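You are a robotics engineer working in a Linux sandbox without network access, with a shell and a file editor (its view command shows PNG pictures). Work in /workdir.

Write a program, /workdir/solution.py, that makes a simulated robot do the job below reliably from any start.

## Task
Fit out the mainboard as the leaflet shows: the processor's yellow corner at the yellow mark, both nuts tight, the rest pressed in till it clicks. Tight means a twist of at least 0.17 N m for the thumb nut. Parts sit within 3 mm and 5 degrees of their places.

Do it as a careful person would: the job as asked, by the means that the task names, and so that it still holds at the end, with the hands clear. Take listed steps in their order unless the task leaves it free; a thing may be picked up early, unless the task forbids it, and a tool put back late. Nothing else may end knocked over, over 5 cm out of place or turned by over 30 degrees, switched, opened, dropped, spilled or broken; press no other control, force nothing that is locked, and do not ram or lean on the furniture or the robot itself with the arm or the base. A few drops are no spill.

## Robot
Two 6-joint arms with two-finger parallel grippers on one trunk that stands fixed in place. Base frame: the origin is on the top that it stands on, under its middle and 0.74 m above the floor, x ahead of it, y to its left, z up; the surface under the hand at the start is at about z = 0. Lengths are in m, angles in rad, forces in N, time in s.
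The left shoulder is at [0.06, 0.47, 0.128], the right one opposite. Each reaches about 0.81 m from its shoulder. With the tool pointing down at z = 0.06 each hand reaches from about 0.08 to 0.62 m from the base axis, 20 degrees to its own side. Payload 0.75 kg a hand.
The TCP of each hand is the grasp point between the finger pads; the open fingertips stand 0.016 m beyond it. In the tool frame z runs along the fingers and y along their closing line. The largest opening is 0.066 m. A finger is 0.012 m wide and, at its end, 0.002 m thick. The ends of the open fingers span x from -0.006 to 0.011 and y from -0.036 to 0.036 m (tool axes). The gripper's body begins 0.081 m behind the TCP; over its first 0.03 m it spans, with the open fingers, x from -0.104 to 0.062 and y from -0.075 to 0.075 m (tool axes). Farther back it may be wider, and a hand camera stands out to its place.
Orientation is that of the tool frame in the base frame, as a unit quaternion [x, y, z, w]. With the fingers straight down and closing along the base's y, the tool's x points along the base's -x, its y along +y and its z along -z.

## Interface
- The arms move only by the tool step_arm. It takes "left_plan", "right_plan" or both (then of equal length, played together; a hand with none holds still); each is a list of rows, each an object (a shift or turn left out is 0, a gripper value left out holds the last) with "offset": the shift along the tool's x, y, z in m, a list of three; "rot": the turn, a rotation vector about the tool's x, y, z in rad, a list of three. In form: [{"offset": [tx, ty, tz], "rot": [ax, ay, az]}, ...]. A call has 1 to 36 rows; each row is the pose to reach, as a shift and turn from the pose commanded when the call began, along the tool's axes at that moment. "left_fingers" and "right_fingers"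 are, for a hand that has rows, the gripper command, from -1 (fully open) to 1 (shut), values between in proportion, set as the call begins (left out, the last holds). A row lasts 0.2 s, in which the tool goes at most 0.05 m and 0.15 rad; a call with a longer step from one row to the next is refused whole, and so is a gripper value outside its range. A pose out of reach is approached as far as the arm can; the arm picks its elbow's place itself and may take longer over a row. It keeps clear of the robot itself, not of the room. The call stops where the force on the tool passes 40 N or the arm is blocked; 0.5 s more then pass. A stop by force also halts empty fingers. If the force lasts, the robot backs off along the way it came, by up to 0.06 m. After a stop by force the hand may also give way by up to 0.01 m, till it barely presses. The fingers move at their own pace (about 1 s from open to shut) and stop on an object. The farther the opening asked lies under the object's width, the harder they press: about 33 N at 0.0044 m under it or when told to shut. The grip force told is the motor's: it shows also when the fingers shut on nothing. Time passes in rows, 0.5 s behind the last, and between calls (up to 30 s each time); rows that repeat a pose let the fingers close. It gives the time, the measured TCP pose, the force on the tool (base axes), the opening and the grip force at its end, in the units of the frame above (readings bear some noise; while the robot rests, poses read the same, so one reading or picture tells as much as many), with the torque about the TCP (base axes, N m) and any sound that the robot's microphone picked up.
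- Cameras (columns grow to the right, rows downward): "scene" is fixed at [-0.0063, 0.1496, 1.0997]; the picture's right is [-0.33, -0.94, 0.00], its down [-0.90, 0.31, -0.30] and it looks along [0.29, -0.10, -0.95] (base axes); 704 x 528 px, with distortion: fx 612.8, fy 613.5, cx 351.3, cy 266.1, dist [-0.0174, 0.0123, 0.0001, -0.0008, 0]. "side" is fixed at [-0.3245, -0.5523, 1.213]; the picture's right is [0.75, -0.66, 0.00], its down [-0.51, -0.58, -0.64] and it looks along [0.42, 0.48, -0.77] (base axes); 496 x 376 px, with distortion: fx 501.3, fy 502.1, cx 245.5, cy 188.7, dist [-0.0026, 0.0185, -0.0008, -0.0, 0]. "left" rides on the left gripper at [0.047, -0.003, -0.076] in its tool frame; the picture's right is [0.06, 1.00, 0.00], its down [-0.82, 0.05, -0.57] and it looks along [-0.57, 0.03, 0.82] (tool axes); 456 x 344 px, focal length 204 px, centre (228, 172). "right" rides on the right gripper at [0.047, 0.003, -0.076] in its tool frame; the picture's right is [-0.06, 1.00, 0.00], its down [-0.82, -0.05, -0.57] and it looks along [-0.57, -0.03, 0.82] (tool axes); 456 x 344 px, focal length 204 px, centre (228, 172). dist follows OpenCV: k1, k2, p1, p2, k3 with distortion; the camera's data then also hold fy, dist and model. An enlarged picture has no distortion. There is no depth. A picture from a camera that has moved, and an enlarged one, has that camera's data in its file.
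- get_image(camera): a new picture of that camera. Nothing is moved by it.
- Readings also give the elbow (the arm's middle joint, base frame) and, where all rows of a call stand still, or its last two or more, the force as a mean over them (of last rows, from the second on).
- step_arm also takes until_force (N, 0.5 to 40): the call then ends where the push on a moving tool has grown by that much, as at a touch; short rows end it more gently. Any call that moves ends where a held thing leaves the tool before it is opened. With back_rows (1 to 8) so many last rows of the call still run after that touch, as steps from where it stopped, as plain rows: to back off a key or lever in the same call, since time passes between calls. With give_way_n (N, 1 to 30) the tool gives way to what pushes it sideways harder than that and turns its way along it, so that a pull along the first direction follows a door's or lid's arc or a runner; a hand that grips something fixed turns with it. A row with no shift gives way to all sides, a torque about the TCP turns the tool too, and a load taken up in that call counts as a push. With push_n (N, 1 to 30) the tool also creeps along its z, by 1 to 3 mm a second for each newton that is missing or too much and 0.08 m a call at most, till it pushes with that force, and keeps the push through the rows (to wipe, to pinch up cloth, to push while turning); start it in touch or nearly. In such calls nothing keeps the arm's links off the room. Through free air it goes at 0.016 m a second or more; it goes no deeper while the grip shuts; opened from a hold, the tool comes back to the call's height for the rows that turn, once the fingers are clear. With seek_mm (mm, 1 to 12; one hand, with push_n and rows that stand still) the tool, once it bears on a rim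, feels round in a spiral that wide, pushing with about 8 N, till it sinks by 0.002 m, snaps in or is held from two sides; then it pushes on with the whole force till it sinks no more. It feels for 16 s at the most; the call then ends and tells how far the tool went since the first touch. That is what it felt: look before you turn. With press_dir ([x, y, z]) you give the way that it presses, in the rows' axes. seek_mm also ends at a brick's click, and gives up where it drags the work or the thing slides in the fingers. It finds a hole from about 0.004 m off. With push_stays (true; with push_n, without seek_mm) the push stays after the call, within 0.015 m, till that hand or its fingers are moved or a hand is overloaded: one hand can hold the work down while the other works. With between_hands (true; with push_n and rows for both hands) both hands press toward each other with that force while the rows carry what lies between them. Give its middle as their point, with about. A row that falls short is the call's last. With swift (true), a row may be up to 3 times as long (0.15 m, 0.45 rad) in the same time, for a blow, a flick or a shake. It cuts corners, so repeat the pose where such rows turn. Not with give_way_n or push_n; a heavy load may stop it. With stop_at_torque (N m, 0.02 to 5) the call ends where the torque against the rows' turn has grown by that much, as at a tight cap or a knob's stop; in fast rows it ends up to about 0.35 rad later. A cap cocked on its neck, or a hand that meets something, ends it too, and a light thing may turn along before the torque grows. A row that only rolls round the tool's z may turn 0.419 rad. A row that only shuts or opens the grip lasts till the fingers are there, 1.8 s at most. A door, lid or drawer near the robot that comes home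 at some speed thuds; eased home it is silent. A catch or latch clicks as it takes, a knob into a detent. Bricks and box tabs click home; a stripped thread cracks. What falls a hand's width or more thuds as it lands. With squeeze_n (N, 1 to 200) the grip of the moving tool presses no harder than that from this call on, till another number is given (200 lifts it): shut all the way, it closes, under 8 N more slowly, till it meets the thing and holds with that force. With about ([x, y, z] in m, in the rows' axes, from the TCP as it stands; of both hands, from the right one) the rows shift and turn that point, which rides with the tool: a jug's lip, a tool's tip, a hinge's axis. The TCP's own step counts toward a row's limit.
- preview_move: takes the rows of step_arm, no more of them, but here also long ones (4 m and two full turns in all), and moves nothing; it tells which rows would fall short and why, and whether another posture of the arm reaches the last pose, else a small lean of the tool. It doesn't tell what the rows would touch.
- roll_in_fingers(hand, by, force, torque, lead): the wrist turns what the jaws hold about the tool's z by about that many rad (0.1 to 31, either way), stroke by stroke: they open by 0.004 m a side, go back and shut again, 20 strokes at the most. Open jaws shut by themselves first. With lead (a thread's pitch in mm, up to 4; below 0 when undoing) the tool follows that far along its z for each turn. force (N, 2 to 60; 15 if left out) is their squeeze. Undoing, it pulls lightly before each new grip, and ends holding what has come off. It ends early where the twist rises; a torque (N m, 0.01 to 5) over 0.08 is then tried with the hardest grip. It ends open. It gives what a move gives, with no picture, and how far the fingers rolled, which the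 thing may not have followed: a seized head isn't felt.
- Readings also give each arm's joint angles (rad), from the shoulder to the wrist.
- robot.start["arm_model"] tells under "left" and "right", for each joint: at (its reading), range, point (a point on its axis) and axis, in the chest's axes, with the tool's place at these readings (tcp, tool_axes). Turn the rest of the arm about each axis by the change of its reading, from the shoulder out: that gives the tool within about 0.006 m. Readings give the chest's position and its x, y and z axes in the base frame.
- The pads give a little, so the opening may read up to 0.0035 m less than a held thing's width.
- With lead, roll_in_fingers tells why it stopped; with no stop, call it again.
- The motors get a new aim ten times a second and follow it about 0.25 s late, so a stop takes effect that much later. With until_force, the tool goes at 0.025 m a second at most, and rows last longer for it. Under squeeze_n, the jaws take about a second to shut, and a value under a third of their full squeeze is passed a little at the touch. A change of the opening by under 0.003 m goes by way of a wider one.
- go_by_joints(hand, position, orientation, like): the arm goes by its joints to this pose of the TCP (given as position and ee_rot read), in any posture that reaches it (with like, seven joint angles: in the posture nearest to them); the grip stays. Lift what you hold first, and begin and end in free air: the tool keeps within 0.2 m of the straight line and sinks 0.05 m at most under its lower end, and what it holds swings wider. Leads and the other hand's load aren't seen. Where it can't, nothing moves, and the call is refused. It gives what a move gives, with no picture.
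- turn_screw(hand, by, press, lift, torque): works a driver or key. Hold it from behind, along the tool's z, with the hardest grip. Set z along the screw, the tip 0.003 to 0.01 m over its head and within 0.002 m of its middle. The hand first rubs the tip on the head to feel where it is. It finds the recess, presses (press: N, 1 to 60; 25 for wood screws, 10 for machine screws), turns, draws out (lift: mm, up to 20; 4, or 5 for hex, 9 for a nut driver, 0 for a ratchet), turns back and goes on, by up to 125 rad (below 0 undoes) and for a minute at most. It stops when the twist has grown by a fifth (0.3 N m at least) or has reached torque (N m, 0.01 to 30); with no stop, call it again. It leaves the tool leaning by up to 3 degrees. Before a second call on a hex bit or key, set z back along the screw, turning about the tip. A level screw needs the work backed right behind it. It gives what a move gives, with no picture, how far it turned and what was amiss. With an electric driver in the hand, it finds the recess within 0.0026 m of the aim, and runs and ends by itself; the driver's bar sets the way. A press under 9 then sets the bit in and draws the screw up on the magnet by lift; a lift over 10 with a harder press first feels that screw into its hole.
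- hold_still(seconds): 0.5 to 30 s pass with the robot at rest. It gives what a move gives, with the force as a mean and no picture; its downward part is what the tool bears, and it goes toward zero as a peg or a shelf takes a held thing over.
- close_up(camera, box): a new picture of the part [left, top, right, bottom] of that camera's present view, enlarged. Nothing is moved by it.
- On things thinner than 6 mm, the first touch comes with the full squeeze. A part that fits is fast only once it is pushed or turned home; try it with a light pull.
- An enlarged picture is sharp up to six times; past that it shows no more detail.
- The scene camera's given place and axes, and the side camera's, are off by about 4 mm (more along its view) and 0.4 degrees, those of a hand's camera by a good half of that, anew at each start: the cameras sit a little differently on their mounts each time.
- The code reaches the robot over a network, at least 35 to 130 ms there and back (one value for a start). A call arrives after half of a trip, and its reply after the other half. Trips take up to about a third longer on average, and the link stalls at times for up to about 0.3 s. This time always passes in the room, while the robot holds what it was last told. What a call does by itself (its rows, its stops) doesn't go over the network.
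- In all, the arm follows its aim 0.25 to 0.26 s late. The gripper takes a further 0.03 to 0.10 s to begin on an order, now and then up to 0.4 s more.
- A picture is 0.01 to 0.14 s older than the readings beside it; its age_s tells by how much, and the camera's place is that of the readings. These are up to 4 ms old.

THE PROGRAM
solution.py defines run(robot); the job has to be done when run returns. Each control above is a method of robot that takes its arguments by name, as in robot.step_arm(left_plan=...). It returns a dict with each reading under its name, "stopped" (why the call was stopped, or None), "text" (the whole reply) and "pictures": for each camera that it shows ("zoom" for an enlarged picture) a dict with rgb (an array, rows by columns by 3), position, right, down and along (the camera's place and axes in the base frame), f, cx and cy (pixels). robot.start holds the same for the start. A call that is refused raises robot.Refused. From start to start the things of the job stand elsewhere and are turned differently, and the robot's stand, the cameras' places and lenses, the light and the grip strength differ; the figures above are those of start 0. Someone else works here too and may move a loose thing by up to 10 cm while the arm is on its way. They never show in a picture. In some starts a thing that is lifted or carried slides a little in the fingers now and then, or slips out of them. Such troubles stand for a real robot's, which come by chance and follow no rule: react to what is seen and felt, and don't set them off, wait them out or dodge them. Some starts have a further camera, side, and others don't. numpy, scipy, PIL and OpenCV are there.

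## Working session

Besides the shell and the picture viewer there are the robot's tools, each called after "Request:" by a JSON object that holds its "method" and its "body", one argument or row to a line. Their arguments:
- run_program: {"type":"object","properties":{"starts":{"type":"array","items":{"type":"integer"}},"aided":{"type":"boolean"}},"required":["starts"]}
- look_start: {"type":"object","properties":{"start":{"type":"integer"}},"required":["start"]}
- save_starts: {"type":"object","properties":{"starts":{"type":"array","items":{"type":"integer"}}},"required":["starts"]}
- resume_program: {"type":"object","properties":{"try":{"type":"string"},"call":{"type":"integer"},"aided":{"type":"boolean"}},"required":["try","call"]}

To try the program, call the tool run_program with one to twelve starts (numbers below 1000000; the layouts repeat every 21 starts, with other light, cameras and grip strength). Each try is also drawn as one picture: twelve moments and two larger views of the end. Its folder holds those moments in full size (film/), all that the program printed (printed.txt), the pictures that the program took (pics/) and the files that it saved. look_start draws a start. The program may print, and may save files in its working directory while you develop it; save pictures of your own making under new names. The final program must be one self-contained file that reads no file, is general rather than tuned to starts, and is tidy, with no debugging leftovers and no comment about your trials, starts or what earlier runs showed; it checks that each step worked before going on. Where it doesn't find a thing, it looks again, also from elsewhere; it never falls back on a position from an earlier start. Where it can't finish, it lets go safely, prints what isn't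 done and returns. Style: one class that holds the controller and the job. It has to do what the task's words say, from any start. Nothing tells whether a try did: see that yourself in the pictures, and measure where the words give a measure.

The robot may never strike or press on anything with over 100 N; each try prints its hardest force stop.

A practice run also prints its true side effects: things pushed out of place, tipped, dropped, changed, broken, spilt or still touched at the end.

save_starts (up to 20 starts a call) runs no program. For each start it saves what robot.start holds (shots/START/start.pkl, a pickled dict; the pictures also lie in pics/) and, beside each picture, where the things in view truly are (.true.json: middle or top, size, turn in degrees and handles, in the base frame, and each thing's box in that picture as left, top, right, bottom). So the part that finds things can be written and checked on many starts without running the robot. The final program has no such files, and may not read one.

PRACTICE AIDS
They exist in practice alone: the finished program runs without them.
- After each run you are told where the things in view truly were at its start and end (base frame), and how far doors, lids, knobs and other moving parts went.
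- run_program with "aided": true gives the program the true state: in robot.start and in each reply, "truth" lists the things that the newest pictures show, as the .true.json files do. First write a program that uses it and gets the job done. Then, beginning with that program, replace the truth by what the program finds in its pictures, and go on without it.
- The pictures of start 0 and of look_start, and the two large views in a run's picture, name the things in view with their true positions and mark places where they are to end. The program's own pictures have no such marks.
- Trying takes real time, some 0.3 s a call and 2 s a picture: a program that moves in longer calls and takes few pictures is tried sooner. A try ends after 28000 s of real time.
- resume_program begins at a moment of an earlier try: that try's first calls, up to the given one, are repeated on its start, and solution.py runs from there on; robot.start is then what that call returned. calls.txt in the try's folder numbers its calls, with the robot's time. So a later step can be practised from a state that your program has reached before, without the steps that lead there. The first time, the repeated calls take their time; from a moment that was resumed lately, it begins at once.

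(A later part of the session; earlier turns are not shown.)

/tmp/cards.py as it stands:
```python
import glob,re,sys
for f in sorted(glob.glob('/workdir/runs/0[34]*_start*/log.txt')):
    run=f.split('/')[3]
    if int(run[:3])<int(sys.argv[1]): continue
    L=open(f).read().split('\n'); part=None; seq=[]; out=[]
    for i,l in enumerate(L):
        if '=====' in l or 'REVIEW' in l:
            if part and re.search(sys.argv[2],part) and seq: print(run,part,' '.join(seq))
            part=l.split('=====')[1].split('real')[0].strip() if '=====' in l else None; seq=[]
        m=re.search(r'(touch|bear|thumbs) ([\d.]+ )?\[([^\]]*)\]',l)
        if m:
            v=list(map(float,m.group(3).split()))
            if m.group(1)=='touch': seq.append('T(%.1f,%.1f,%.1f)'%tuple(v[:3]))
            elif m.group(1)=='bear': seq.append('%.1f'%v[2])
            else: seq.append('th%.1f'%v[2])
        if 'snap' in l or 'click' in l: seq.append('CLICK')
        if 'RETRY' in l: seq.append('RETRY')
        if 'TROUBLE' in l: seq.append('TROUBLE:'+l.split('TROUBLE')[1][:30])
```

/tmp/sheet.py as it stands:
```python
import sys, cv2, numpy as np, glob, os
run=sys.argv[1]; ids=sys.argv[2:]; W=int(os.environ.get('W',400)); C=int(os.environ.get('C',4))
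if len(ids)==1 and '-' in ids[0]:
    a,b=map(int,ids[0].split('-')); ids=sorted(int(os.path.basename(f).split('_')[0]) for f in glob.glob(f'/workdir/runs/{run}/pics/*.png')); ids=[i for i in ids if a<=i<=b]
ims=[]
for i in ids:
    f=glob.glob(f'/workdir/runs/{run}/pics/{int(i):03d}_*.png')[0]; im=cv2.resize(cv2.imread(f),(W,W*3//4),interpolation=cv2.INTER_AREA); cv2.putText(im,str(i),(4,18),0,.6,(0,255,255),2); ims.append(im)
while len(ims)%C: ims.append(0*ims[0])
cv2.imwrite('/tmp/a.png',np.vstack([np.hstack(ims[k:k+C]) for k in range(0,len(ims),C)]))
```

Request:
{"method": "run_program", "body": {
  "starts": [128,116,68,47,54,59],
  "aided": true
}}

```text
start 128: the program ran to its end; ended at 362 s after 207 calls; force stops 0; side effects: none; picture: runs/046_start128/film.png
truly, at the start (base frame, m): mainboard test rig middle [0.366, 0.165, 0.026], turned -87.0 degrees; processor middle [0.219, 0.239, 0.017], turned -92.0 degrees; processor cooler middle [0.573, 0.448, 0.021], turned 55.0 degrees; thumb nut middle [0.393, 0.373, 0.008], turned 54.0 degrees; thumb nut middle [0.36, 0.465, 0.008], turned -25.0 degrees; cooler fan middle [0.129, 0.242, 0.008], turned -78.0 degrees; memory module middle [0.392, -0.045, 0.028], turned -92.0 degrees; memory module middle [0.391, -0.085, 0.028], turned -92.0 degrees; network card middle [0.188, 0.104, 0.006], turned 86.0 degrees; sound card middle [0.167, -0.033, 0.006], turned 89.0 degrees; chip heat sink middle [0.278, 0.37, 0.008], turned 92.0 degrees; boot stick middle [0.39, -0.121, 0.029], turned -92.0 degrees; beeper middle [0.448, 0.397, 0.007], turned 153.0 degrees; arcade stick case middle [0.33, -0.44, 0.026], turned -90.0 degrees; leaflet middle [0.629, -0.44, 0.133], turned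 -90.0 degrees; shaft sleeve middle [0.395, -0.25, 0.016], turned -90.0 degrees
truly, at the end (base frame, m): mainboard test rig middle [0.366, 0.165, 0.026], turned -87.0 degrees; processor middle [0.219, 0.239, 0.017], turned -92.0 degrees; processor cooler middle [0.573, 0.448, 0.021], turned 55.0 degrees; thumb nut middle [0.393, 0.373, 0.008], turned 54.0 degrees; thumb nut middle [0.36, 0.465, 0.008], turned -25.0 degrees; cooler fan middle [0.129, 0.242, 0.008], turned -78.0 degrees; memory module middle [0.392, -0.045, 0.028], turned -92.0 degrees; memory module middle [0.391, -0.085, 0.028], turned -92.0 degrees; network card middle [0.316, 0.198, 0.049], turned -87.0 degrees; sound card middle [0.288, 0.197, 0.05], turned -87.0 degrees; chip heat sink middle [0.278, 0.37, 0.008], turned 92.0 degrees; boot stick middle [0.39, -0.121, 0.029], turned -92.0 degrees; beeper middle [0.448, 0.397, 0.007], turned 153.0 degrees; processor rest middle [0.219, 0.239, 0.007], turned -92.0 degrees; card holder middle [0.361, -0.074, 0.008], turned -92.0 degrees; leaflet middle [0.629, 0.17, 0.133], turned -90.0 degrees
truly, parts that move: blue mailer right inner wall turns from 90 (shut) to 0 (open) degrees: -0 at the start, -0 to -0 on the way, -0 at the end
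The sound card is in.
The network card is in.

start 116: the program ran to its end; ended at 351 s after 197 calls; force stops 0; side effects: none; picture: runs/046_start116/film.png
truly, at the start (base frame, m): mainboard test rig middle [0.349, 0.174, 0.026], turned 98.0 degrees; processor middle [0.168, 0.261, 0.017], turned -126.0 degrees; processor cooler middle [0.369, 0.349, 0.021], turned -73.0 degrees; thumb nut middle [0.489, 0.429, 0.008], turned -157.0 degrees; thumb nut middle [0.366, 0.435, 0.008], turned 180.0 degrees; cooler fan middle [0.161, 0.354, 0.008], turned -100.0 degrees; memory module middle [0.393, 0.007, 0.028], turned -84.0 degrees; memory module middle [0.397, -0.033, 0.028], turned -84.0 degrees; network card middle [0.166, -0.024, 0.006], turned -10.0 degrees; sound card middle [0.243, -0.123, 0.006], turned -46.0 degrees; chip heat sink middle [0.492, 0.334, 0.008], turned -106.0 degrees; boot stick middle [0.401, -0.069, 0.029], turned -84.0 degrees; beeper middle [0.245, 0.405, 0.007], turned 142.0 degrees; arcade stick case middle [0.33, -0.44, 0.026], turned -90.0 degrees; leaflet middle [0.629, -0.44, 0.133], turned -90.0 degrees; shaft sleeve middle [0.395, -0.25, 0.016], turned -90.0 degrees
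truly, at the end (base frame, m): mainboard test rig middle [0.349, 0.174, 0.026], turned 98.0 degrees; processor middle [0.168, 0.261, 0.017], turned -126.0 degrees; processor cooler middle [0.369, 0.349, 0.021], turned -73.0 degrees; thumb nut middle [0.489, 0.429, 0.008], turned -157.0 degrees; thumb nut middle [0.366, 0.435, 0.008], turned 180.0 degrees; cooler fan middle [0.161, 0.354, 0.008], turned -100.0 degrees; memory module middle [0.393, 0.007, 0.028], turned -84.0 degrees; memory module middle [0.397, -0.033, 0.028], turned -84.0 degrees; network card middle [0.403, 0.145, 0.05], turned 98.0 degrees; sound card middle [0.43, 0.148, 0.049], turned 98.0 degrees; chip heat sink middle [0.492, 0.334, 0.008], turned -106.0 degrees; boot stick middle [0.401, -0.069, 0.029], turned -84.0 degrees; beeper middle [0.245, 0.405, 0.007], turned 142.0 degrees; card holder middle [0.366, -0.026, 0.008], turned -84.0 degrees; leaflet middle [0.629, 0.17, 0.133], turned -90.0 degrees; processor rest middle [0.168, 0.261, 0.007], turned -126.0 degrees
The sound card is in.
The network card is in.

start 68: the program ran to its end; ended at 341 s after 177 calls; force stops 0; side effects: none; picture: runs/046_start68/film.png
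truly, at the start (base frame, m): mainboard test rig middle [0.372, 0.17, 0.026], turned -77.0 degrees; processor middle [0.18, 0.249, 0.017], turned -107.0 degrees; processor cooler middle [0.363, 0.35, 0.021], turned -99.0 degrees; thumb nut middle [0.449, 0.381, 0.008], turned 161.0 degrees; thumb nut middle [0.421, 0.456, 0.008], turned -41.0 degrees; cooler fan middle [0.291, 0.485, 0.008], turned -71.0 degrees; memory module middle [0.377, -0.023, 0.028], turned -80.0 degrees; memory module middle [0.384, -0.062, 0.028], turned -80.0 degrees; network card middle [0.188, -0.09, 0.006], turned 28.0 degrees; sound card middle [0.149, -0.028, 0.006], turned 20.0 degrees; chip heat sink middle [0.548, 0.476, 0.008], turned -88.0 degrees; boot stick middle [0.39, -0.098, 0.029], turned -80.0 degrees; beeper middle [0.512, 0.382, 0.007], turned 86.0 degrees; arcade stick case middle [0.33, -0.44, 0.026], turned -90.0 degrees; leaflet middle [0.629, -0.44, 0.133], turned -90.0 degrees; shaft sleeve middle [0.395, -0.25, 0.016], turned -90.0 degrees
truly, at the end (base frame, m): mainboard test rig middle [0.372, 0.17, 0.026], turned -77.0 degrees; processor middle [0.18, 0.249, 0.017], turned -107.0 degrees; processor cooler middle [0.363, 0.35, 0.021], turned -99.0 degrees; thumb nut middle [0.449, 0.381, 0.008], turned 161.0 degrees; thumb nut middle [0.421, 0.456, 0.008], turned -41.0 degrees; cooler fan middle [0.291, 0.485, 0.008], turned -71.0 degrees; memory module middle [0.377, -0.023, 0.028], turned -80.0 degrees; memory module middle [0.384, -0.062, 0.028], turned -80.0 degrees; network card middle [0.317, 0.195, 0.049], turned -77.0 degrees; sound card middle [0.29, 0.188, 0.049], turned -77.0 degrees; chip heat sink middle [0.548, 0.476, 0.008], turned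 -88.0 degrees; boot stick middle [0.39, -0.098, 0.029], turned -80.0 degrees; beeper middle [0.512, 0.382, 0.007], turned 86.0 degrees; card holder middle [0.353, -0.058, 0.008], turned -80.0 degrees; leaflet middle [0.63, 0.132, 0.133], turned -90.0 degrees; arcade stick case middle [0.33, -0.44, 0.026], turned -90.0 degrees
The network card is in.
The sound card is in.

start 47: the program ran to its end; ended at 378 s after 195 calls; force stops 0; side effects: none; picture: runs/046_start47/film.png
truly, at the start (base frame, m): mainboard test rig middle [0.372, 0.17, 0.026], turned -77.0 degrees; processor middle [0.18, 0.249, 0.017], turned -107.0 degrees; processor cooler middle [0.363, 0.351, 0.021], turned -99.0 degrees; thumb nut middle [0.449, 0.381, 0.008], turned 161.0 degrees; thumb nut middle [0.421, 0.456, 0.008], turned -41.0 degrees; cooler fan middle [0.291, 0.485, 0.008], turned -71.0 degrees; memory module middle [0.377, -0.023, 0.028], turned -80.0 degrees; memory module middle [0.384, -0.062, 0.028], turned -80.0 degrees; network card middle [0.188, -0.09, 0.006], turned 28.0 degrees; sound card middle [0.149, -0.028, 0.006], turned 20.0 degrees; chip heat sink middle [0.547, 0.476, 0.008], turned -88.0 degrees; boot stick middle [0.39, -0.097, 0.029], turned -80.0 degrees; beeper middle [0.512, 0.382, 0.007], turned 86.0 degrees; card holder middle [0.353, -0.057, 0.008], turned -80.0 degrees; ball top middle [0.33, -0.175, 0.016], turned -90.0 degrees; small orange button middle [0.395, -0.185, 0.015], turned -90.0 degrees
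truly, at the end (base frame, m): mainboard test rig middle [0.372, 0.17, 0.026], turned -77.0 degrees; processor middle [0.18, 0.249, 0.017], turned -107.0 degrees; processor cooler middle [0.363, 0.351, 0.021], turned -99.0 degrees; thumb nut middle [0.449, 0.381, 0.008], turned 161.0 degrees; thumb nut middle [0.421, 0.456, 0.008], turned -41.0 degrees; cooler fan middle [0.291, 0.485, 0.008], turned -71.0 degrees; memory module middle [0.377, -0.023, 0.028], turned -80.0 degrees; memory module middle [0.384, -0.062, 0.028], turned -80.0 degrees; network card middle [0.317, 0.195, 0.049], turned -77.0 degrees; sound card middle [0.29, 0.189, 0.049], turned -77.0 degrees; chip heat sink middle [0.547, 0.476, 0.008], turned -88.0 degrees; boot stick middle [0.39, -0.097, 0.029], turned -80.0 degrees; beeper middle [0.512, 0.382, 0.007], turned 86.0 degrees; processor rest middle [0.18, 0.249, 0.007], turned -107.0 degrees; card holder middle [0.353, -0.057, 0.008], turned -80.0 degrees; leaflet middle [0.63, 0.132, 0.133], turned -90.0 degrees
The network card is in.
The sound card is in.

start 54: the program ran to its end; ended at 340 s after 202 calls; force stops 0; side effects: none; picture: runs/046_start54/film.png
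truly, at the start (base frame, m): mainboard test rig middle [0.347, 0.144, 0.026], turned 2.0 degrees; processor middle [0.186, 0.354, 0.017], turned -63.0 degrees; processor cooler middle [0.298, 0.417, 0.021], turned -86.0 degrees; thumb nut middle [0.36, 0.319, 0.008], turned 170.0 degrees; thumb nut middle [0.458, 0.347, 0.008], turned 109.0 degrees; cooler fan middle [0.45, 0.473, 0.008], turned -121.0 degrees; memory module middle [0.378, -0.014, 0.028], turned -88.0 degrees; memory module middle [0.379, -0.053, 0.028], turned -88.0 degrees; network card middle [0.197, 0.183, 0.006], turned -90.0 degrees; sound card middle [0.249, -0.047, 0.038], turned -88.0 degrees; chip heat sink middle [0.269, 0.497, 0.008], turned 0.0 degrees; boot stick middle [0.38, -0.089, 0.029], turned -88.0 degrees; beeper middle [0.243, 0.33, 0.007], turned -40.0 degrees; arcade stick case middle [0.33, -0.44, 0.026], turned -90.0 degrees; leaflet middle [0.629, -0.44, 0.133], turned -90.0 degrees; shaft sleeve middle [0.395, -0.25, 0.016], turned -90.0 degrees
truly, at the end (base frame, m): mainboard test rig middle [0.347, 0.144, 0.026], turned 2.0 degrees; processor middle [0.186, 0.354, 0.017], turned -63.0 degrees; processor cooler middle [0.298, 0.417, 0.021], turned -86.0 degrees; thumb nut middle [0.36, 0.319, 0.008], turned 170.0 degrees; thumb nut middle [0.458, 0.347, 0.008], turned 109.0 degrees; cooler fan middle [0.45, 0.473, 0.008], turned -121.0 degrees; memory module middle [0.378, -0.014, 0.028], turned -88.0 degrees; memory module middle [0.379, -0.053, 0.028], turned -88.0 degrees; network card middle [0.312, 0.094, 0.049], turned 2.0 degrees; sound card middle [0.314, 0.067, 0.049], turned 2.0 degrees; chip heat sink middle [0.269, 0.497, 0.008], turned 0.0 degrees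; boot stick middle [0.38, -0.089, 0.029], turned -88.0 degrees; beeper middle [0.243, 0.33, 0.007], turned -40.0 degrees; card holder middle [0.349, -0.044, 0.008], turned -88.0 degrees; ball top middle [0.33, -0.175, 0.016], turned -90.0 degrees; small orange button middle [0.395, -0.185, 0.015], turned -90.0 degrees
truly, parts that move: blue mailer right inner wall turns from 90 (shut) to 0 (open) degrees: -0 at the start, -0 to -0 on the way, -0 at the end
The sound card is in.
The network card is in.

start 59: the program ran to its end; ended at 319 s after 178 calls; force stops 0; side effects: none; picture: runs/046_start59/film.png
truly, at the start (base frame, m): mainboard test rig middle [0.25, 0.235, 0.026], turned -172.0 degrees; processor middle [0.268, 0.427, 0.017], turned -82.0 degrees; processor cooler middle [0.447, 0.264, 0.021], turned -30.0 degrees; thumb nut middle [0.486, 0.389, 0.008], turned -80.0 degrees; thumb nut middle [0.379, 0.537, 0.008], turned 63.0 degrees; cooler fan middle [0.253, 0.502, 0.008], turned -72.0 degrees; memory module middle [0.407, 0.012, 0.028], turned -93.0 degrees; memory module middle [0.405, -0.028, 0.028], turned -93.0 degrees; network card middle [0.168, 0.008, 0.006], turned 47.0 degrees; sound card middle [0.276, -0.009, 0.038], turned -93.0 degrees; chip heat sink middle [0.42, 0.483, 0.008], turned 93.0 degrees; boot stick middle [0.403, -0.064, 0.029], turned -93.0 degrees; beeper middle [0.489, 0.433, 0.007], turned 125.0 degrees; arcade stick case middle [0.33, -0.39, 0.026], turned -90.0 degrees; leaflet middle [0.629, -0.39, 0.133], turned -90.0 degrees; processor rest middle [0.268, 0.427, 0.007], turned -82.0 degrees
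truly, at the end (base frame, m): mainboard test rig middle [0.25, 0.235, 0.026], turned -172.0 degrees; processor middle [0.268, 0.427, 0.017], turned -82.0 degrees; processor cooler middle [0.447, 0.264, 0.021], turned -30.0 degrees; thumb nut middle [0.486, 0.389, 0.008], turned -80.0 degrees; thumb nut middle [0.379, 0.537, 0.008], turned 63.0 degrees; cooler fan middle [0.253, 0.502, 0.008], turned -72.0 degrees; memory module middle [0.407, 0.012, 0.028], turned -93.0 degrees; memory module middle [0.405, -0.028, 0.028], turned -93.0 degrees; network card middle [0.28, 0.287, 0.049], turned -172.0 degrees; sound card middle [0.276, 0.315, 0.05], turned -172.0 degrees; chip heat sink middle [0.42, 0.483, 0.008], turned 93.0 degrees; boot stick middle [0.403, -0.064, 0.029], turned -93.0 degrees; beeper middle [0.489, 0.433, 0.007], turned 125.0 degrees; processor rest middle [0.268, 0.427, 0.007], turned -82.0 degrees; card holder middle [0.375, -0.016, 0.008], turned -93.0 degrees; leaflet middle [0.629, 0.22, 0.133], turned -90.0 degrees
The sound card is in.
The network card is in.
```

```bash
cd /workdir; cp /tmp/final_v2.py solution.py; for r in runs/046_*; do echo $r; grep -h "EXP\|RETRY\|=====\|thumbs\|SEATED" $r/log.txt | sed 's/^\[[0-9 .]*\] *//; s/None//; s/  */ /g' | cut -c1-150; done
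```

```text
runs/046_start116
===== sound card 0 real 177
EXP first 32 [-0.19 0.24 5.07 -0.01 0.21 -0.18] true z 6 tilt 1 lean 1 tip [ 0.04 -0.08 27.61]
EXP 5 [-0.15 0.2 4.15 0.13 -0.28 -0.1 ] true z 5 tilt 1 [-4.1 6.7 4.7] 
EXP 11 [-0.08 0.33 3.37 -0.01 0.21 -0.11] true z 5 tilt 1 [ 2.4 -2.4 8.3] 
EXP 17 [ 0.04 0.26 2.15 0.14 -0.12 -0.02] true z 3 tilt 1 [-3.6 3.9 17.8] 
EXP 20 [ 0.05 0.24 1.98 -0.09 0.3 -0.02] true z 3 tilt 1 [ 4.3 -1.9 18.4] 
EXP 23 [-0.29 0.1 -1.15 0.14 -0.12 -0.02] true z 0 tilt 1 [-1. 1.9 20.3] CLICK
EXP eased [-0.42 0.21 -1.17 0.37 -0.21 -0.01] true z 0 tilt 1
SEATED sound card 0.47 [-0.15 -0.06 -0.7 -0.38 -0.42 -0.32]
===== network card 0 real 325
EXP first 32 [-0.23 -0.25 7.07 -0.36 0.26 -0.17] true z 7 tilt 1 lean 0 tip [11.12 0.06 27.49]
EXP 5 [ 0.35 -0.62 5.99 0.11 0.07 0.15] true z 6 tilt 1 [-2. 0.7 3.1] 
EXP 11 [ 0.36 -0.51 4.81 -0.05 0.08 -0.01] true z 5 tilt 1 [ 1.1 -1.9 10.4] 
EXP 17 [ 0.6 -0.68 3.08 0.02 -0.01 -0.01] true z 3 tilt 1 [-4.1 3.7 16.3] 
EXP 20 [ 1.81 -0.76 1.68 0.02 -0.01 -0.01] true z 2 tilt 3 [-0.3 1.2 19.7] 
EXP 23 [ 1.8 -0.67 1.61 0.03 0.15 -0.01] true z 2 tilt 3 [ 0.3 -0.2 24.7] 
EXP 26 [ 1.72 -0.67 1.48 0.02 -0.01 0.15] true z 2 tilt 3 [-2. 0.7 25.9] 
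EXP 29 [ 1.67 -0.57 1.4 -0.05 0.07 -0.17] true z 2 tilt 3 [ 1.9 -2.7 27.8] 
EXP 32 [ 1.54 -0.78 0.9 -0.05 0.08 -0.01] true z 2 tilt 2 [-2.2 2. 31.2] 
EXP 35 [ 1.49 -0.73 0.81 0.03 0.15 -0.01] true z 2 tilt 2 [-4.8 4. 33. ] 
EXP eased [ 1.14 -0.6 0.72 0.11 0.22 -0.17] true z 2 tilt 2
SEATED network card 0.67 [ 0.55 -0.31 0.93 -0.05 1.3 -0.03]
thumbs 8.5 [ 1.31 -1.06 2. -0.29 -0.15 0.06] [-2.55 2.09 7.37]
thumbs 17.0 [ 1.8 -1.37 0.71 -0.28 -0.26 0.06] [ 2.74 -2.8 18.26]
SEATED network card 0.38 [-0.2 0.41 0.4 2.08 0.94 -0.11]
runs/046_start128
===== sound card 0 real 262
EXP first 26 [ 0.72 0.12 5.75 -0.04 -0.12 0.01] true z 5 tilt 1 lean 3 tip [ 9.1 0.34 29.79]
EXP 5 [ 0.72 -0.58 5.08 -0.03 0.05 0.01] true z 5 tilt 1 [-1.6 3.2 10. ] 
EXP 11 [ 0.74 -0.77 4.85 -0.04 -0.12 0.01] true z 5 tilt 1 [ 0.9 -0.7 15.1] 
EXP 17 [ 0.48 -1.07 4.58 -0.04 0.05 0.09] true z 4 tilt 1 [-0.3 1.1 20.6] 
EXP 20 [ 0.16 -1.29 4.08 -0.03 0.05 -0.23] true z 4 tilt 2 [-0.4 -1. 19.9] 
EXP 23 [-0.21 -1.17 3.59 0.05 0.13 0.19] true z 3 tilt 2 [ 2. -0.1 24.4] 
EXP 26 [-0.93 -1.23 0.94 -0.1 0.3 0.03] true z 1 tilt 2 [ 3.1 -3.6 21.3] CLICK
EXP eased [-0.86 -0.95 1.02 -0.02 0.22 -0.06] true z 1 tilt 2
SEATED sound card 0.60 [-0.23 -0.55 0.54 0.35 -1.58 -0.13]
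===== network card 0 real 366
EXP first 26 [ 0.24 0.1 6.23 0.18 -0.36 -0.19] true z 7 tilt 0 lean 5 tip [ 1.11 -0.04 26.04]
EXP 5 [-0.02 0.11 4.89 -0.05 -0.1 0.14] true z 6 tilt 1 [-2.5 2.7 3.2] 
EXP 11 [ 0.47 0.09 4.19 -0.05 -0.11 0.06] true z 5 tilt 0 [-0.2 -1.4 13.4] 
EXP 17 [ 0.07 -0.22 2.99 0.04 -0.02 0.14] true z 4 tilt 0 [ 1.2 -1.1 16.5] 
EXP 20 [ 0.16 0.02 1.99 -0.05 -0.1 -0.01] true z 3 tilt 0 [-0.9 0.4 18.6] 
EXP 23 [ 0.26 0.11 1.49 -0.04 -0.1 0.15] true z 3 tilt 0 [ 1.1 -1.8 25.2] 
EXP 26 [ 0.02 -0.36 -0.91 -0.04 -0.1 0.07] true z 0 tilt 0 [ 1.1 -0.4 24.8] CLICK
EXP eased [-0.07 -0.26 -0.71 -0.04 -0.1 0.07] true z 0 tilt 0
SEATED network card 0.73 [-0.22 0.49 0.41 0.67 0.78 0.04]
runs/046_start47
===== network card 0 real 177
EXP first 32 [-0.66 0.44 5.65 0.07 0.18 0.18] true z 4 tilt 2 lean 1 tip [ 0.77 0.09 26.36]
EXP 5 [-0.63 0.4 5.56 0.04 -0.15 0.1 ] true z 4 tilt 2 [ 1.5 -2.9 6.8] 
EXP 11 [-0.72 0.33 5.48 -0.24 0.21 0.17] true z 4 tilt 2 [-3.7 4.7 14.1] 
EXP 17 [-0.55 0.22 5.47 0.03 -0.31 0.03] true z 4 tilt 2 [ 0.3 -1.2 12.3] 
EXP 20 [-0.65 0.26 5.37 -0.1 0.03 0.09] true z 4 tilt 2 [-2.6 2.8 24.1] 
EXP 23 [-0.62 0.33 5.25 0.13 -0.07 0.19] true z 4 tilt 2 [ 0. 1.1 22.3] 
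EXP 26 [-0.63 0.4 5.16 0.04 -0.14 0.19] true z 4 tilt 2 [-1. 2. 27.8] 
EXP 29 [-0.43 0.25 4.88 -0.11 -0.13 0.1 ] true z 4 tilt 2 [-2.1 3.9 30.7] 
EXP 32 [-0.45 0.36 4.47 0.04 -0.14 0.36] true z 4 tilt 2 [ 1.5 1.1 33.2] 
EXP 35 [-0.61 0.3 2.88 -0.17 0.13 0.19] true z 4 tilt 2 [-1.9 2.8 32.9] 
EXP eased [-0.58 0.4 2.98 -0.17 0.13 0.19] true z 4 tilt 2
SEATED network card 0.67 [ 0.55 0.64 4.15 0.36 -1.05 0.08]
thumbs 8.5 [ 0.65 -0.94 5.13 -0.14 -0. -0.02] [ 1.57 -0.6 9.98]
thumbs 17.0 [ 0.64 -1.02 4.92 -0.12 -0.11 0.21] [-0.32 1.7 17.38]
thumbs 25.5 [ 1.89 -0.85 4.05 -0.36 -0.03 0.1 ] [ 0.04 1.93 23.17]
thumbs 34.0 [-0.94 -1.31 0.05 0.07 0.36 0.23] [ 4.05 -2.29 31.35]
SEATED network card 0.47 [-0.21 -0.18 -0.23 -0.1 0.07 0.11]
===== sound card 0 real 367
EXP first 32 [-0.03 -0.31 5.87 0.09 -0.09 0.01] true z 6 tilt 1 lean 1 tip [ 1.61 0.4 25.68]
EXP 5 [-0.18 -0.44 4.9 -0.14 0.01 -0.08] true z 5 tilt 0 [-2. 1.7 7.2] 
EXP 11 [ 0.02 -0.34 4.09 0.01 -0.16 0.02] true z 4 tilt 1 [ 0.2 -0.1 13.4] 
EXP 17 [ 0.01 -0.25 2.69 0.03 0. 0.03] true z 3 tilt 1 [ 0. 2. 20.] 
EXP 20 [ 1.14 -0.7 0.83 -0.23 -0.21 0.04] true z 2 tilt 2 [-0.9 -1.4 19.5] 
EXP 23 [ 1.1 -0.52 0.69 0.1 -0.08 0.2 ] true z 2 tilt 2 [-0.5 3. 26.8] 
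EXP 26 [-0.12 -0.01 -1.27 -0.26 0.2 0.04] true z 0 tilt 0 [ 0.9 -1.5 29.7] CLICK
EXP eased [-0.12 -0.01 -1.17 -0.26 0.2 0.04] true z 0 tilt 0
SEATED sound card 0.64 [-0.21 -0.57 0.8 -0.67 0.14 0.02]
runs/046_start54
===== sound card 0 real 208
EXP first 26 [ 0.46 -0.33 6.21 0.14 0.05 0.07] true z 6 tilt 2 lean 1 tip [-1.2 -0.1 26.17]
EXP 5 [ 0.8 -0.42 5.43 0.02 0.03 -0.14] true z 5 tilt 1 [-0.6 -0.1 1.5] 
EXP 11 [ 0.73 -0.33 4.54 0.03 0.15 0.21] true z 4 tilt 1 [ 2.2 -1.7 12.5] 
EXP 17 [ 0.82 -0.25 3.52 0.15 0.15 0.09] true z 4 tilt 1 [-0.7 2. 16.2] 
EXP 20 [ 0.86 -0.19 3.28 -0.2 0.03 0.01] true z 3 tilt 1 [ 1. -1.7 16.3] 
EXP 23 [0.4 0.14 0.12 0.27 0.36 0. ] true z 0 tilt 1 [-1.1 1.7 22.7] CLICK
EXP eased [ 0.4 -0.06 -0.08 0.27 0.36 0. ] true z 0 tilt 1
SEATED sound card 0.54 [ 0.28 -0.23 0.46 0.71 0.16 -0.19]
===== network card 0 real 299
EXP first 27 [ 0.52 -0.31 5.13 -0.28 -0.34 0.02] true z 7 tilt 2 lean 1 tip [-1.55 -0.12 26.26]
EXP 5 [-0.49 0.1 2.54 0.19 0.22 -0.1 ] true z 4 tilt 2 [-2.3 2. 2.7] 
EXP 11 [-0.39 0.22 2.53 -0.27 -0.11 0.16] true z 4 tilt 2 [ 3.5 -4.4 6.7] 
EXP 17 [-0.37 0.15 2.49 -0.04 0.11 0.03] true z 4 tilt 2 [-1.3 3.2 18.6] 
EXP 20 [-0.38 0.19 2.41 -0.15 -0. 0.15] true z 4 tilt 2 [ 1.2 -1.4 18.1] 
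EXP 23 [-0.33 0.16 2.46 0.07 0. 0.14] true z 4 tilt 2 [-0.3 2.2 24.3] 
EXP 26 [-0.33 0.12 2.36 -0.38 -0.01 0.05] true z 4 tilt 2 [ 2. -2.8 25.1] 
EXP 29 [-0.38 0.2 2.41 -0.15 0. 0.27] true z 4 tilt 2 [-0.3 3.3 27.5] 
EXP 32 [-0.45 0.18 2.31 -0.15 0.11 0.15] true z 4 tilt 2 [-1.2 2.2 31.8] 
EXP 35 [-0.27 0.29 2.31 -0.15 -0. 0.15] true z 4 tilt 2 [-0.7 3.5 31.8] 
EXP eased [-0.45 -0.12 1.92 -0.15 0.11 0.04] true z 4 tilt 2
SEATED network card 0.55 [-0.56 0.19 2.21 0.03 0.37 0.01]
thumbs 8.5 [ 1.2 -2.55 4.97 -0.36 -0.17 0.08] [-3.25 3.16 9.13]
thumbs 17.0 [ 1.19 -2.83 4.77 -0.44 -0.42 -0.07] [ 0.59 -2.44 18.1 ]
thumbs 25.5 [ 1.68 -4.74 4.3 -0.92 -0.27 -0.06] [-0.99 -0.93 23.69]
thumbs 34.0 [ 1.56 -2.66 0.28 -0.27 0.06 0.12] [ 3.39 -4.19 34.22]
SEATED network card 0.48 [ 0.08 0.3 -0.38 1.14 -0.12 -0.04]
runs/046_start59
===== sound card 0 real 164
EXP first 27 [-0.34 0.36 3.42 -0.16 -0.17 0.13] true z 5 tilt 1 lean 1 tip [-1.98 -0.26 26.67]
EXP 5 [-0.4 0.35 3.08 0.09 0.04 0.01] true z 5 tilt 1 [-0.5 0.8 6.6] 
EXP 11 [-0.21 0.35 2.3 -0.04 -0.18 0.01] true z 4 tilt 1 [-4. 2.5 18.1] 
EXP 17 [ 0.39 0.54 1.51 -0.14 0.07 0.12] true z 4 tilt 2 [-0.6 -0.1 20.5] 
EXP 20 [ 0.8 0.49 1. -0.03 -0.06 0. ] true z 3 tilt 2 [-2.6 1.6 25.1] 
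EXP 23 [ 0.98 0.37 0.02 -0.15 -0.05 0. ] true z 2 tilt 3 [-2.8 0.9 26.7] 
EXP 26 [ 1.01 0.47 -0.3 -0.03 -0.07 -0.12] true z 2 tilt 3 [-1.8 0. 30.2] 
EXP 29 [ 1.08 0.16 -0.8 -0.03 -0.07 -0. ] true z 2 tilt 3 [-2.1 0.2 31.5] 
EXP 32 [ 1.28 0.14 -2. -0.03 -0.07 0.11] true z 2 tilt 3 [-0.5 -1.1 32.2] 
EXP 35 [ 1.12 0.27 -3.6 -0.02 -0.07 -0.01] true z 2 tilt 3 [ 1.1 -0.6 30.3] 
EXP eased [ 0.99 0.11 -3.18 -0.15 -0.18 -0.12] true z 2 tilt 3
SEATED sound card 0.71 [-1.13 -0.15 1.82 -0.3 3.19 0.17]
thumbs 8.5 [ 2.65 -4.51 2.35 -0.21 0.15 0.27] [-2.77 1.06 9.44]
thumbs 17.0 [ 2.67 -2.91 1.78 0.05 -0.07 0.11] [ 3.36 -2.33 12. ]
thumbs 25.5 [ 2.25 -1.32 0.38 0.06 -0.22 0.2 ] [ 2.98 -0.67 18.29]
SEATED sound card 0.64 [-0.75 -0.32 0.18 -1.97 0.02 -0.34]
===== network card 0 real 306
EXP first 27 [-0.86 0.57 4.95 0.12 0.37 0.26] true z 5 tilt 1 lean 2 tip [-1.21 -0.03 26.21]
EXP 5 [-0.86 0.53 4.4 -0.01 -0.22 0.04] true z 5 tilt 1 [-3.7 0.9 8.6] 
EXP 11 [-0.73 0.68 3.87 0.12 0.13 0.14] true z 4 tilt 1 [ 1.2 -1.7 10.4] 
EXP 17 [-0.14 0.71 2.71 -0.13 -0.09 -0.2 ] true z 4 tilt 2 [-3.2 2.3 20.4] 
EXP 20 [0.18 0.75 2.07 0.12 0.14 0.25] true z 3 tilt 2 [ 1.7 -1. 18.5] 
EXP 23 [ 0.7 0.89 1.2 -0.01 -0.1 -0.2 ] true z 2 tilt 3 [-2.4 0.8 24.7] 
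EXP 26 [ 0.72 1.1 0.89 -0. 0.03 0.25] true z 2 tilt 3 [ 0.4 -0.3 31. ] 
EXP 29 [ 0.63 0.99 0.59 -0. 0.02 -0.21] true z 2 tilt 3 [-0.3 -1.3 32.7] 
EXP 32 [-0.58 0.71 -2.8 -0.11 0.02 0.24] true z 0 tilt 0 [ 2. -1.5 26.8] CLICK
EXP eased [-0.93 0.35 -2.49 -0.22 0.15 0.24] true z 0 tilt 0
SEATED network card 0.69 [-0.79 0.19 -1.06 0.1 -0.81 -0.09]
runs/046_start68
===== network card 0 real 149
EXP first 30 [ 0.26 -0.24 4.9 0.01 -0.06 -0. ] true z 5 tilt 1 lean 1 tip [-0.72 0.01 27.65]
EXP 5 [ 0.21 -0.5 4.78 0.09 0.01 -0. ] true z 5 tilt 1 [-1.9 2.3 8.6] 
EXP 11 [ 0.11 -0.41 4.6 0.01 -0.06 -0. ] true z 5 tilt 1 [-0.2 -0.4 15.8] 
EXP 17 [-0.17 -0.52 4. -0.06 0.03 -0.09] true z 4 tilt 1 [-1.3 2.1 20.9] 
EXP 20 [-0.45 -0.59 3.7 0.01 -0.06 0.08] true z 4 tilt 2 [-0.8 1.5 20.1] 
EXP 23 [-0.57 -0.59 3.51 -0.08 -0.14 -0.08] true z 4 tilt 2 [-0.3 0.8 25. ] 
EXP 26 [-1.92 -0.62 1.69 -0.11 0.28 0.09] true z 2 tilt 3 [ 0.5 0.9 28. ] 
EXP 29 [-1.65 -0.57 1.59 0.24 -0.33 -0.06] true z 2 tilt 3 [ 2.5 -2.6 25.3] 
EXP 32 [-1.66 -0.56 1.41 0.01 -0.22 0.1 ] true z 2 tilt 3 [-2.4 2.1 32.1] 
EXP 35 [-0.67 -0.57 -1.08 0.01 -0.21 0.12] true z 0 tilt 0 [ 1. 0.5 33. ] CLICK
EXP eased [-0.57 -0.59 -0.98 0.01 -0.21 0.04] true z 0 tilt 0
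SEATED network card 0.82 [ 0.17 0.54 -0.71 0.75 -0.05 0.06]
===== sound card 0 real 314
EXP first 30 [ 0.04 -0.11 5.43 0.15 -0.04 0.01] true z 6 tilt 0 lean 2 tip [-0.59 0.47 26.54]
EXP 5 [ 0.12 -0.34 4.95 -0.01 -0.02 -0.06] true z 5 tilt 0 [-2.5 3.5 7.2] 
EXP 11 [ 0.24 -0.39 4.03 0.17 0.12 0.01] true z 4 tilt 1 [ 1.7 -1.4 14.9] 
EXP 17 [ 0.23 -0.66 3.26 -0.01 -0.02 0.02] true z 3 tilt 1 [ 1.6 -2. 17.6] 
EXP 20 [ 0.32 -0.67 2.46 -0. -0.02 0.03] true z 3 tilt 1 [ 1.3 0.2 22.7] 
EXP 23 [ 0.34 -0.58 0.08 -0.14 0.16 0.04] true z 0 tilt 1 [ 0.1 0.4 21.7] CLICK
EXP eased [ 0.32 -0.68 0.08 -0.14 0.16 0.04] true z 0 tilt 1
SEATED sound card 0.60 [ 0.58 0.39 -0.16 1.06 -0.14 0.17]
```

```bash
cd /workdir; python3 /tmp/cards.py 38 memory | cut -c1-240;  W=400 C=4 python3 /tmp/sheet.py 045_start122 490 495 510 511 513 514 516 519 521 523 534 557
```

```text
038_start0 first memory module 0 T(0.3,-1.3,5.4) T(0.9,-0.9,5.6) T(0.5,0.1,5.9) 5.1 4.6 3.5 2.7 th4.7 th4.2 th3.9 th3.5 CLICK th-0.3
038_start0 second memory module 0 T(0.9,-0.1,6.2) 5.2 4.0 3.4 2.2 th3.8 th2.7 th2.3 CLICK th-0.4
038_start10 first memory module 0 T(0.8,-1.0,6.9) T(-0.4,-0.8,6.7) 6.0 4.7 3.6 th3.7 th3.4 th3.0 CLICK th-0.2
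038_start10 second memory module 0 T(-0.4,-0.6,6.4) 5.5 4.1 3.0 th3.4 th3.0 th2.5 CLICK th-0.2
038_start8 first memory module 0 T(0.5,0.2,6.5) 5.7 5.0 3.6 th3.5 th3.4 th2.9 CLICK th-0.2
038_start8 second memory module 0 T(0.8,0.2,6.4) 5.6 4.6 3.3 th4.2 th4.0 th3.6 CLICK th-0.1
038_start9 first memory module 0 T(0.6,-0.1,5.0) 4.1 3.3 2.5 0.6 th2.6 CLICK th1.1
038_start9 second memory module 0 T(0.2,-0.6,5.8) 4.9 4.5 3.2 2.5 th3.1 th2.9 th2.7 CLICK th-0.3
039_start15 first memory module 0 TROUBLE: the arm was stopped on its wa
039_start15 first memory module 1 TROUBLE: something is in the fingers' 
039_start15 first memory module 2 TROUBLE: something is in the fingers' 
039_start15 first memory module 3 TROUBLE: the fingers did not get hold 
039_start15 first memory module 4 TROUBLE: something is in the fingers' 
039_start15 second memory module 0 T(0.8,-0.0,5.6) 4.4 3.6 2.4 1.9 th3.4 th3.2 CLICK th0.3
039_start15 first memory module 0 TROUBLE: neither hand can take it
039_start15 first memory module 1 TROUBLE: neither hand can take it
039_start15 first memory module 2 TROUBLE: neither hand can take it
039_start15 first memory module 3 TROUBLE: neither hand can take it
039_start15 first memory module 4 TROUBLE: something is in the fingers' 
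039_start15 first memory module 0 TROUBLE: neither hand can take it
039_start15 first memory module 1 TROUBLE: neither hand can take it
039_start15 first memory module 2 TROUBLE: neither hand can take it
039_start15 first memory module 3 TROUBLE: neither hand can take it
039_start15 first memory module 4 TROUBLE: neither hand can take it
039_start16 first memory module 0 TROUBLE: the arm was stopped on its wa
039_start16 first memory module 1 T(1.4,0.2,5.0) T(1.2,1.3,5.8) T(1.4,-0.0,6.1) T(-0.3,-0.2,5.8) 5.2 4.7 3.4 2.4 th3.0 th2.4 th2.2 CLICK th-0.6
039_start16 second memory module 0 TROUBLE: neither hand can take it
039_start16 second memory module 1 TROUBLE: neither hand can take it
039_start16 second memory module 2 TROUBLE: it is not where it was seen
039_start16 second memory module 3 TROUBLE: it is nowhere to be seen
039_start16 second memory module 4 TROUBLE: it is nowhere to be seen
039_start16 second memory module 0 TROUBLE: the arm was stopped on its wa
039_start16 second memory module 1 T(1.4,0.1,6.2) T(0.9,0.1,6.1) 5.7 5.5 4.5 3.4 th3.9 th3.8 th3.5 CLICK th0.0
039_start19 first memory module 0 T(1.9,-1.0,5.9) T(0.3,0.0,6.7) 5.6 4.5 3.8 2.6 th3.1 th2.9 th2.8 CLICK th0.0
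039_start19 second memory module 0 TROUBLE: the arm was stopped on its wa
039_start19 second memory module 1 T(0.5,-0.5,6.3) 5.1 4.5 3.7 1.0 th3.3 th1.4 CLICK th-0.0
039_start7 first memory module 0 T(0.7,-0.2,5.9) 4.7 4.3 2.8 th4.2 th4.1 th3.8 CLICK th0.0
039_start7 second memory module 0 T(0.2,-0.4,6.5) 5.7 4.6 3.4 th3.9 th3.3 th2.9 CLICK th-0.2
040_start1 first memory module TROUBLE: dropped
040_start1 second memory module TROUBLE: dropped
040_start11 first memory module TROUBLE: dropped
040_start11 second memory module TROUBLE: dropped
040_start3 first memory module TROUBLE: dropped
040_start3 second memory module TROUBLE: dropped
040_start5 second memory module TROUBLE: dropped
041_start43 first memory module 0 T(-0.5,-0.1,7.3) 6.0 5.0 3.7 th3.6 th3.2 th2.9 CLICK th0.2
041_start43 second memory module 0 T(0.6,-2.4,5.8) T(0.7,-0.8,7.0) 5.6 4.5 2.7 1.8 th4.3 th3.9 th3.9 th3.4 CLICK th0.0
041_start45 first memory module 0 T(1.5,-0.4,6.4) T(0.9,-0.6,6.5) 5.5 5.0 3.5 2.8 th2.8 th2.8 th2.8 CLICK th-0.0
041_start45 second memory module 0 T(0.5,-0.3,6.6) 5.7 4.9 3.7 2.9 th3.6 th1.8 CLICK th0.5
041_start47 first memory module 0 T(-0.0,1.1,6.9) T(1.2,0.8,6.5) T(0.7,-1.1,6.3) T(0.0,-1.0,7.1) T(0.3,-2.1,7.3) T(-0.1,1.1,6.5) RETRY T(0.6,0.7,6.0) 5.0 4.3 2.8 1.3 th3.5 th1.7 CLICK th0.3
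041_start47 second memory module 0 TROUBLE: there is no way to take it
041_start47 second memory module 1 TROUBLE: there is no way to take it
041_start47 second memory module 2 TROUBLE: there is no way to take it
041_start47 second memory module 3 TROUBLE: there is no way to take it
041_start47 second memory module 4 TROUBLE: there is no way to take it
041_start47 second memory module 5 TROUBLE: there is no way to take it
041_start47 second memory module 6 TROUBLE: there is no way to take it
041_start47 second memory module 7 TROUBLE: there is no way to take it
041_start47 second memory module 0 TROUBLE: there is no way to take it
041_start47 second memory module 1 TROUBLE: there is no way to take it
041_start47 second memory module 2 TROUBLE: there is no way to take it
041_start47 second memory module 3 TROUBLE: there is no way to take it
041_start47 second memory module 4 TROUBLE: there is no way to take it
041_start47 second memory module 5 TROUBLE: there is no way to take it
041_start47 second memory module 6 TROUBLE: there is no way to take it
041_start47 second memory module 7 TROUBLE: there is no way to take it
041_start47 second memory module 0 TROUBLE: there is no way to take it
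041_start47 second memory module 1 TROUBLE: there is no way to take it
041_start47 second memory module 2 TROUBLE: there is no way to take it
041_start47 second memory module 3 TROUBLE: there is no way to take it
041_start47 second memory module 4 TROUBLE: there is no way to take it
041_start47 second memory module 5 TROUBLE: there is no way to take it
041_start47 second memory module 6 T(0.7,-0.4,6.2) 5.1 3.7 2.4 -0.4 th2.8 CLICK th0.9
041_start53 first memory module 0 T(-0.5,0.0,6.3) 5.3 4.9 3.6 3.4 th3.5 th3.3 th2.7 CLICK th0.0
041_start53 second memory module 0 T(0.2,-0.6,6.1) 5.2 4.4 2.8 1.1 th2.7 CLICK th1.2
042_start54 first memory module 0 T(-1.0,-0.4,6.6) T(-0.5,-0.4,6.8) 5.4 5.0 3.7 th3.8 th3.7 th3.2 CLICK th0.4
042_start54 second memory module 0 T(-1.7,-0.6,6.7) T(-0.2,-0.2,7.0) 5.7 5.3 4.2 th4.1 th3.5 th3.0 CLICK th-0.0
042_start55 first memory module 0 T(1.1,0.4,6.1) T(0.6,0.2,5.9) 4.2 1.7 0.5 0.3 th3.6 th2.1 CLICK th0.3
042_start55 second memory module 0 T(0.9,-0.3,6.9) 5.7 5.0 4.3 3.8 th4.4 th4.3 th4.3 th4.5 th4.3 th4.3 th4.3 th4.3 th4.2 CLICK th0.7
042_start56 first memory module 0 T(0.8,-0.3,6.0) 5.3 3.2 1.3 0.8 th6.2 th5.0 th4.8 th4.3 CLICK th0.8
042_start56 second memory module 0 T(0.3,0.4,6.7) 5.8 5.1 4.3 3.3 th4.8 th4.6 th4.4 CLICK th0.4
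042_start59 first memory module 0 T(1.6,0.0,5.9) T(1.4,-0.2,5.4) T(-0.5,-0.2,4.7) 3.6 2.0 1.1 th3.5 th2.1 CLICK th0.1
042_start59 second memory module 0 T(1.0,0.5,5.5) T(-0.1,0.5,5.3) 4.6 3.4 2.3 th3.4 th3.3 th3.0 CLICK th0.1
```

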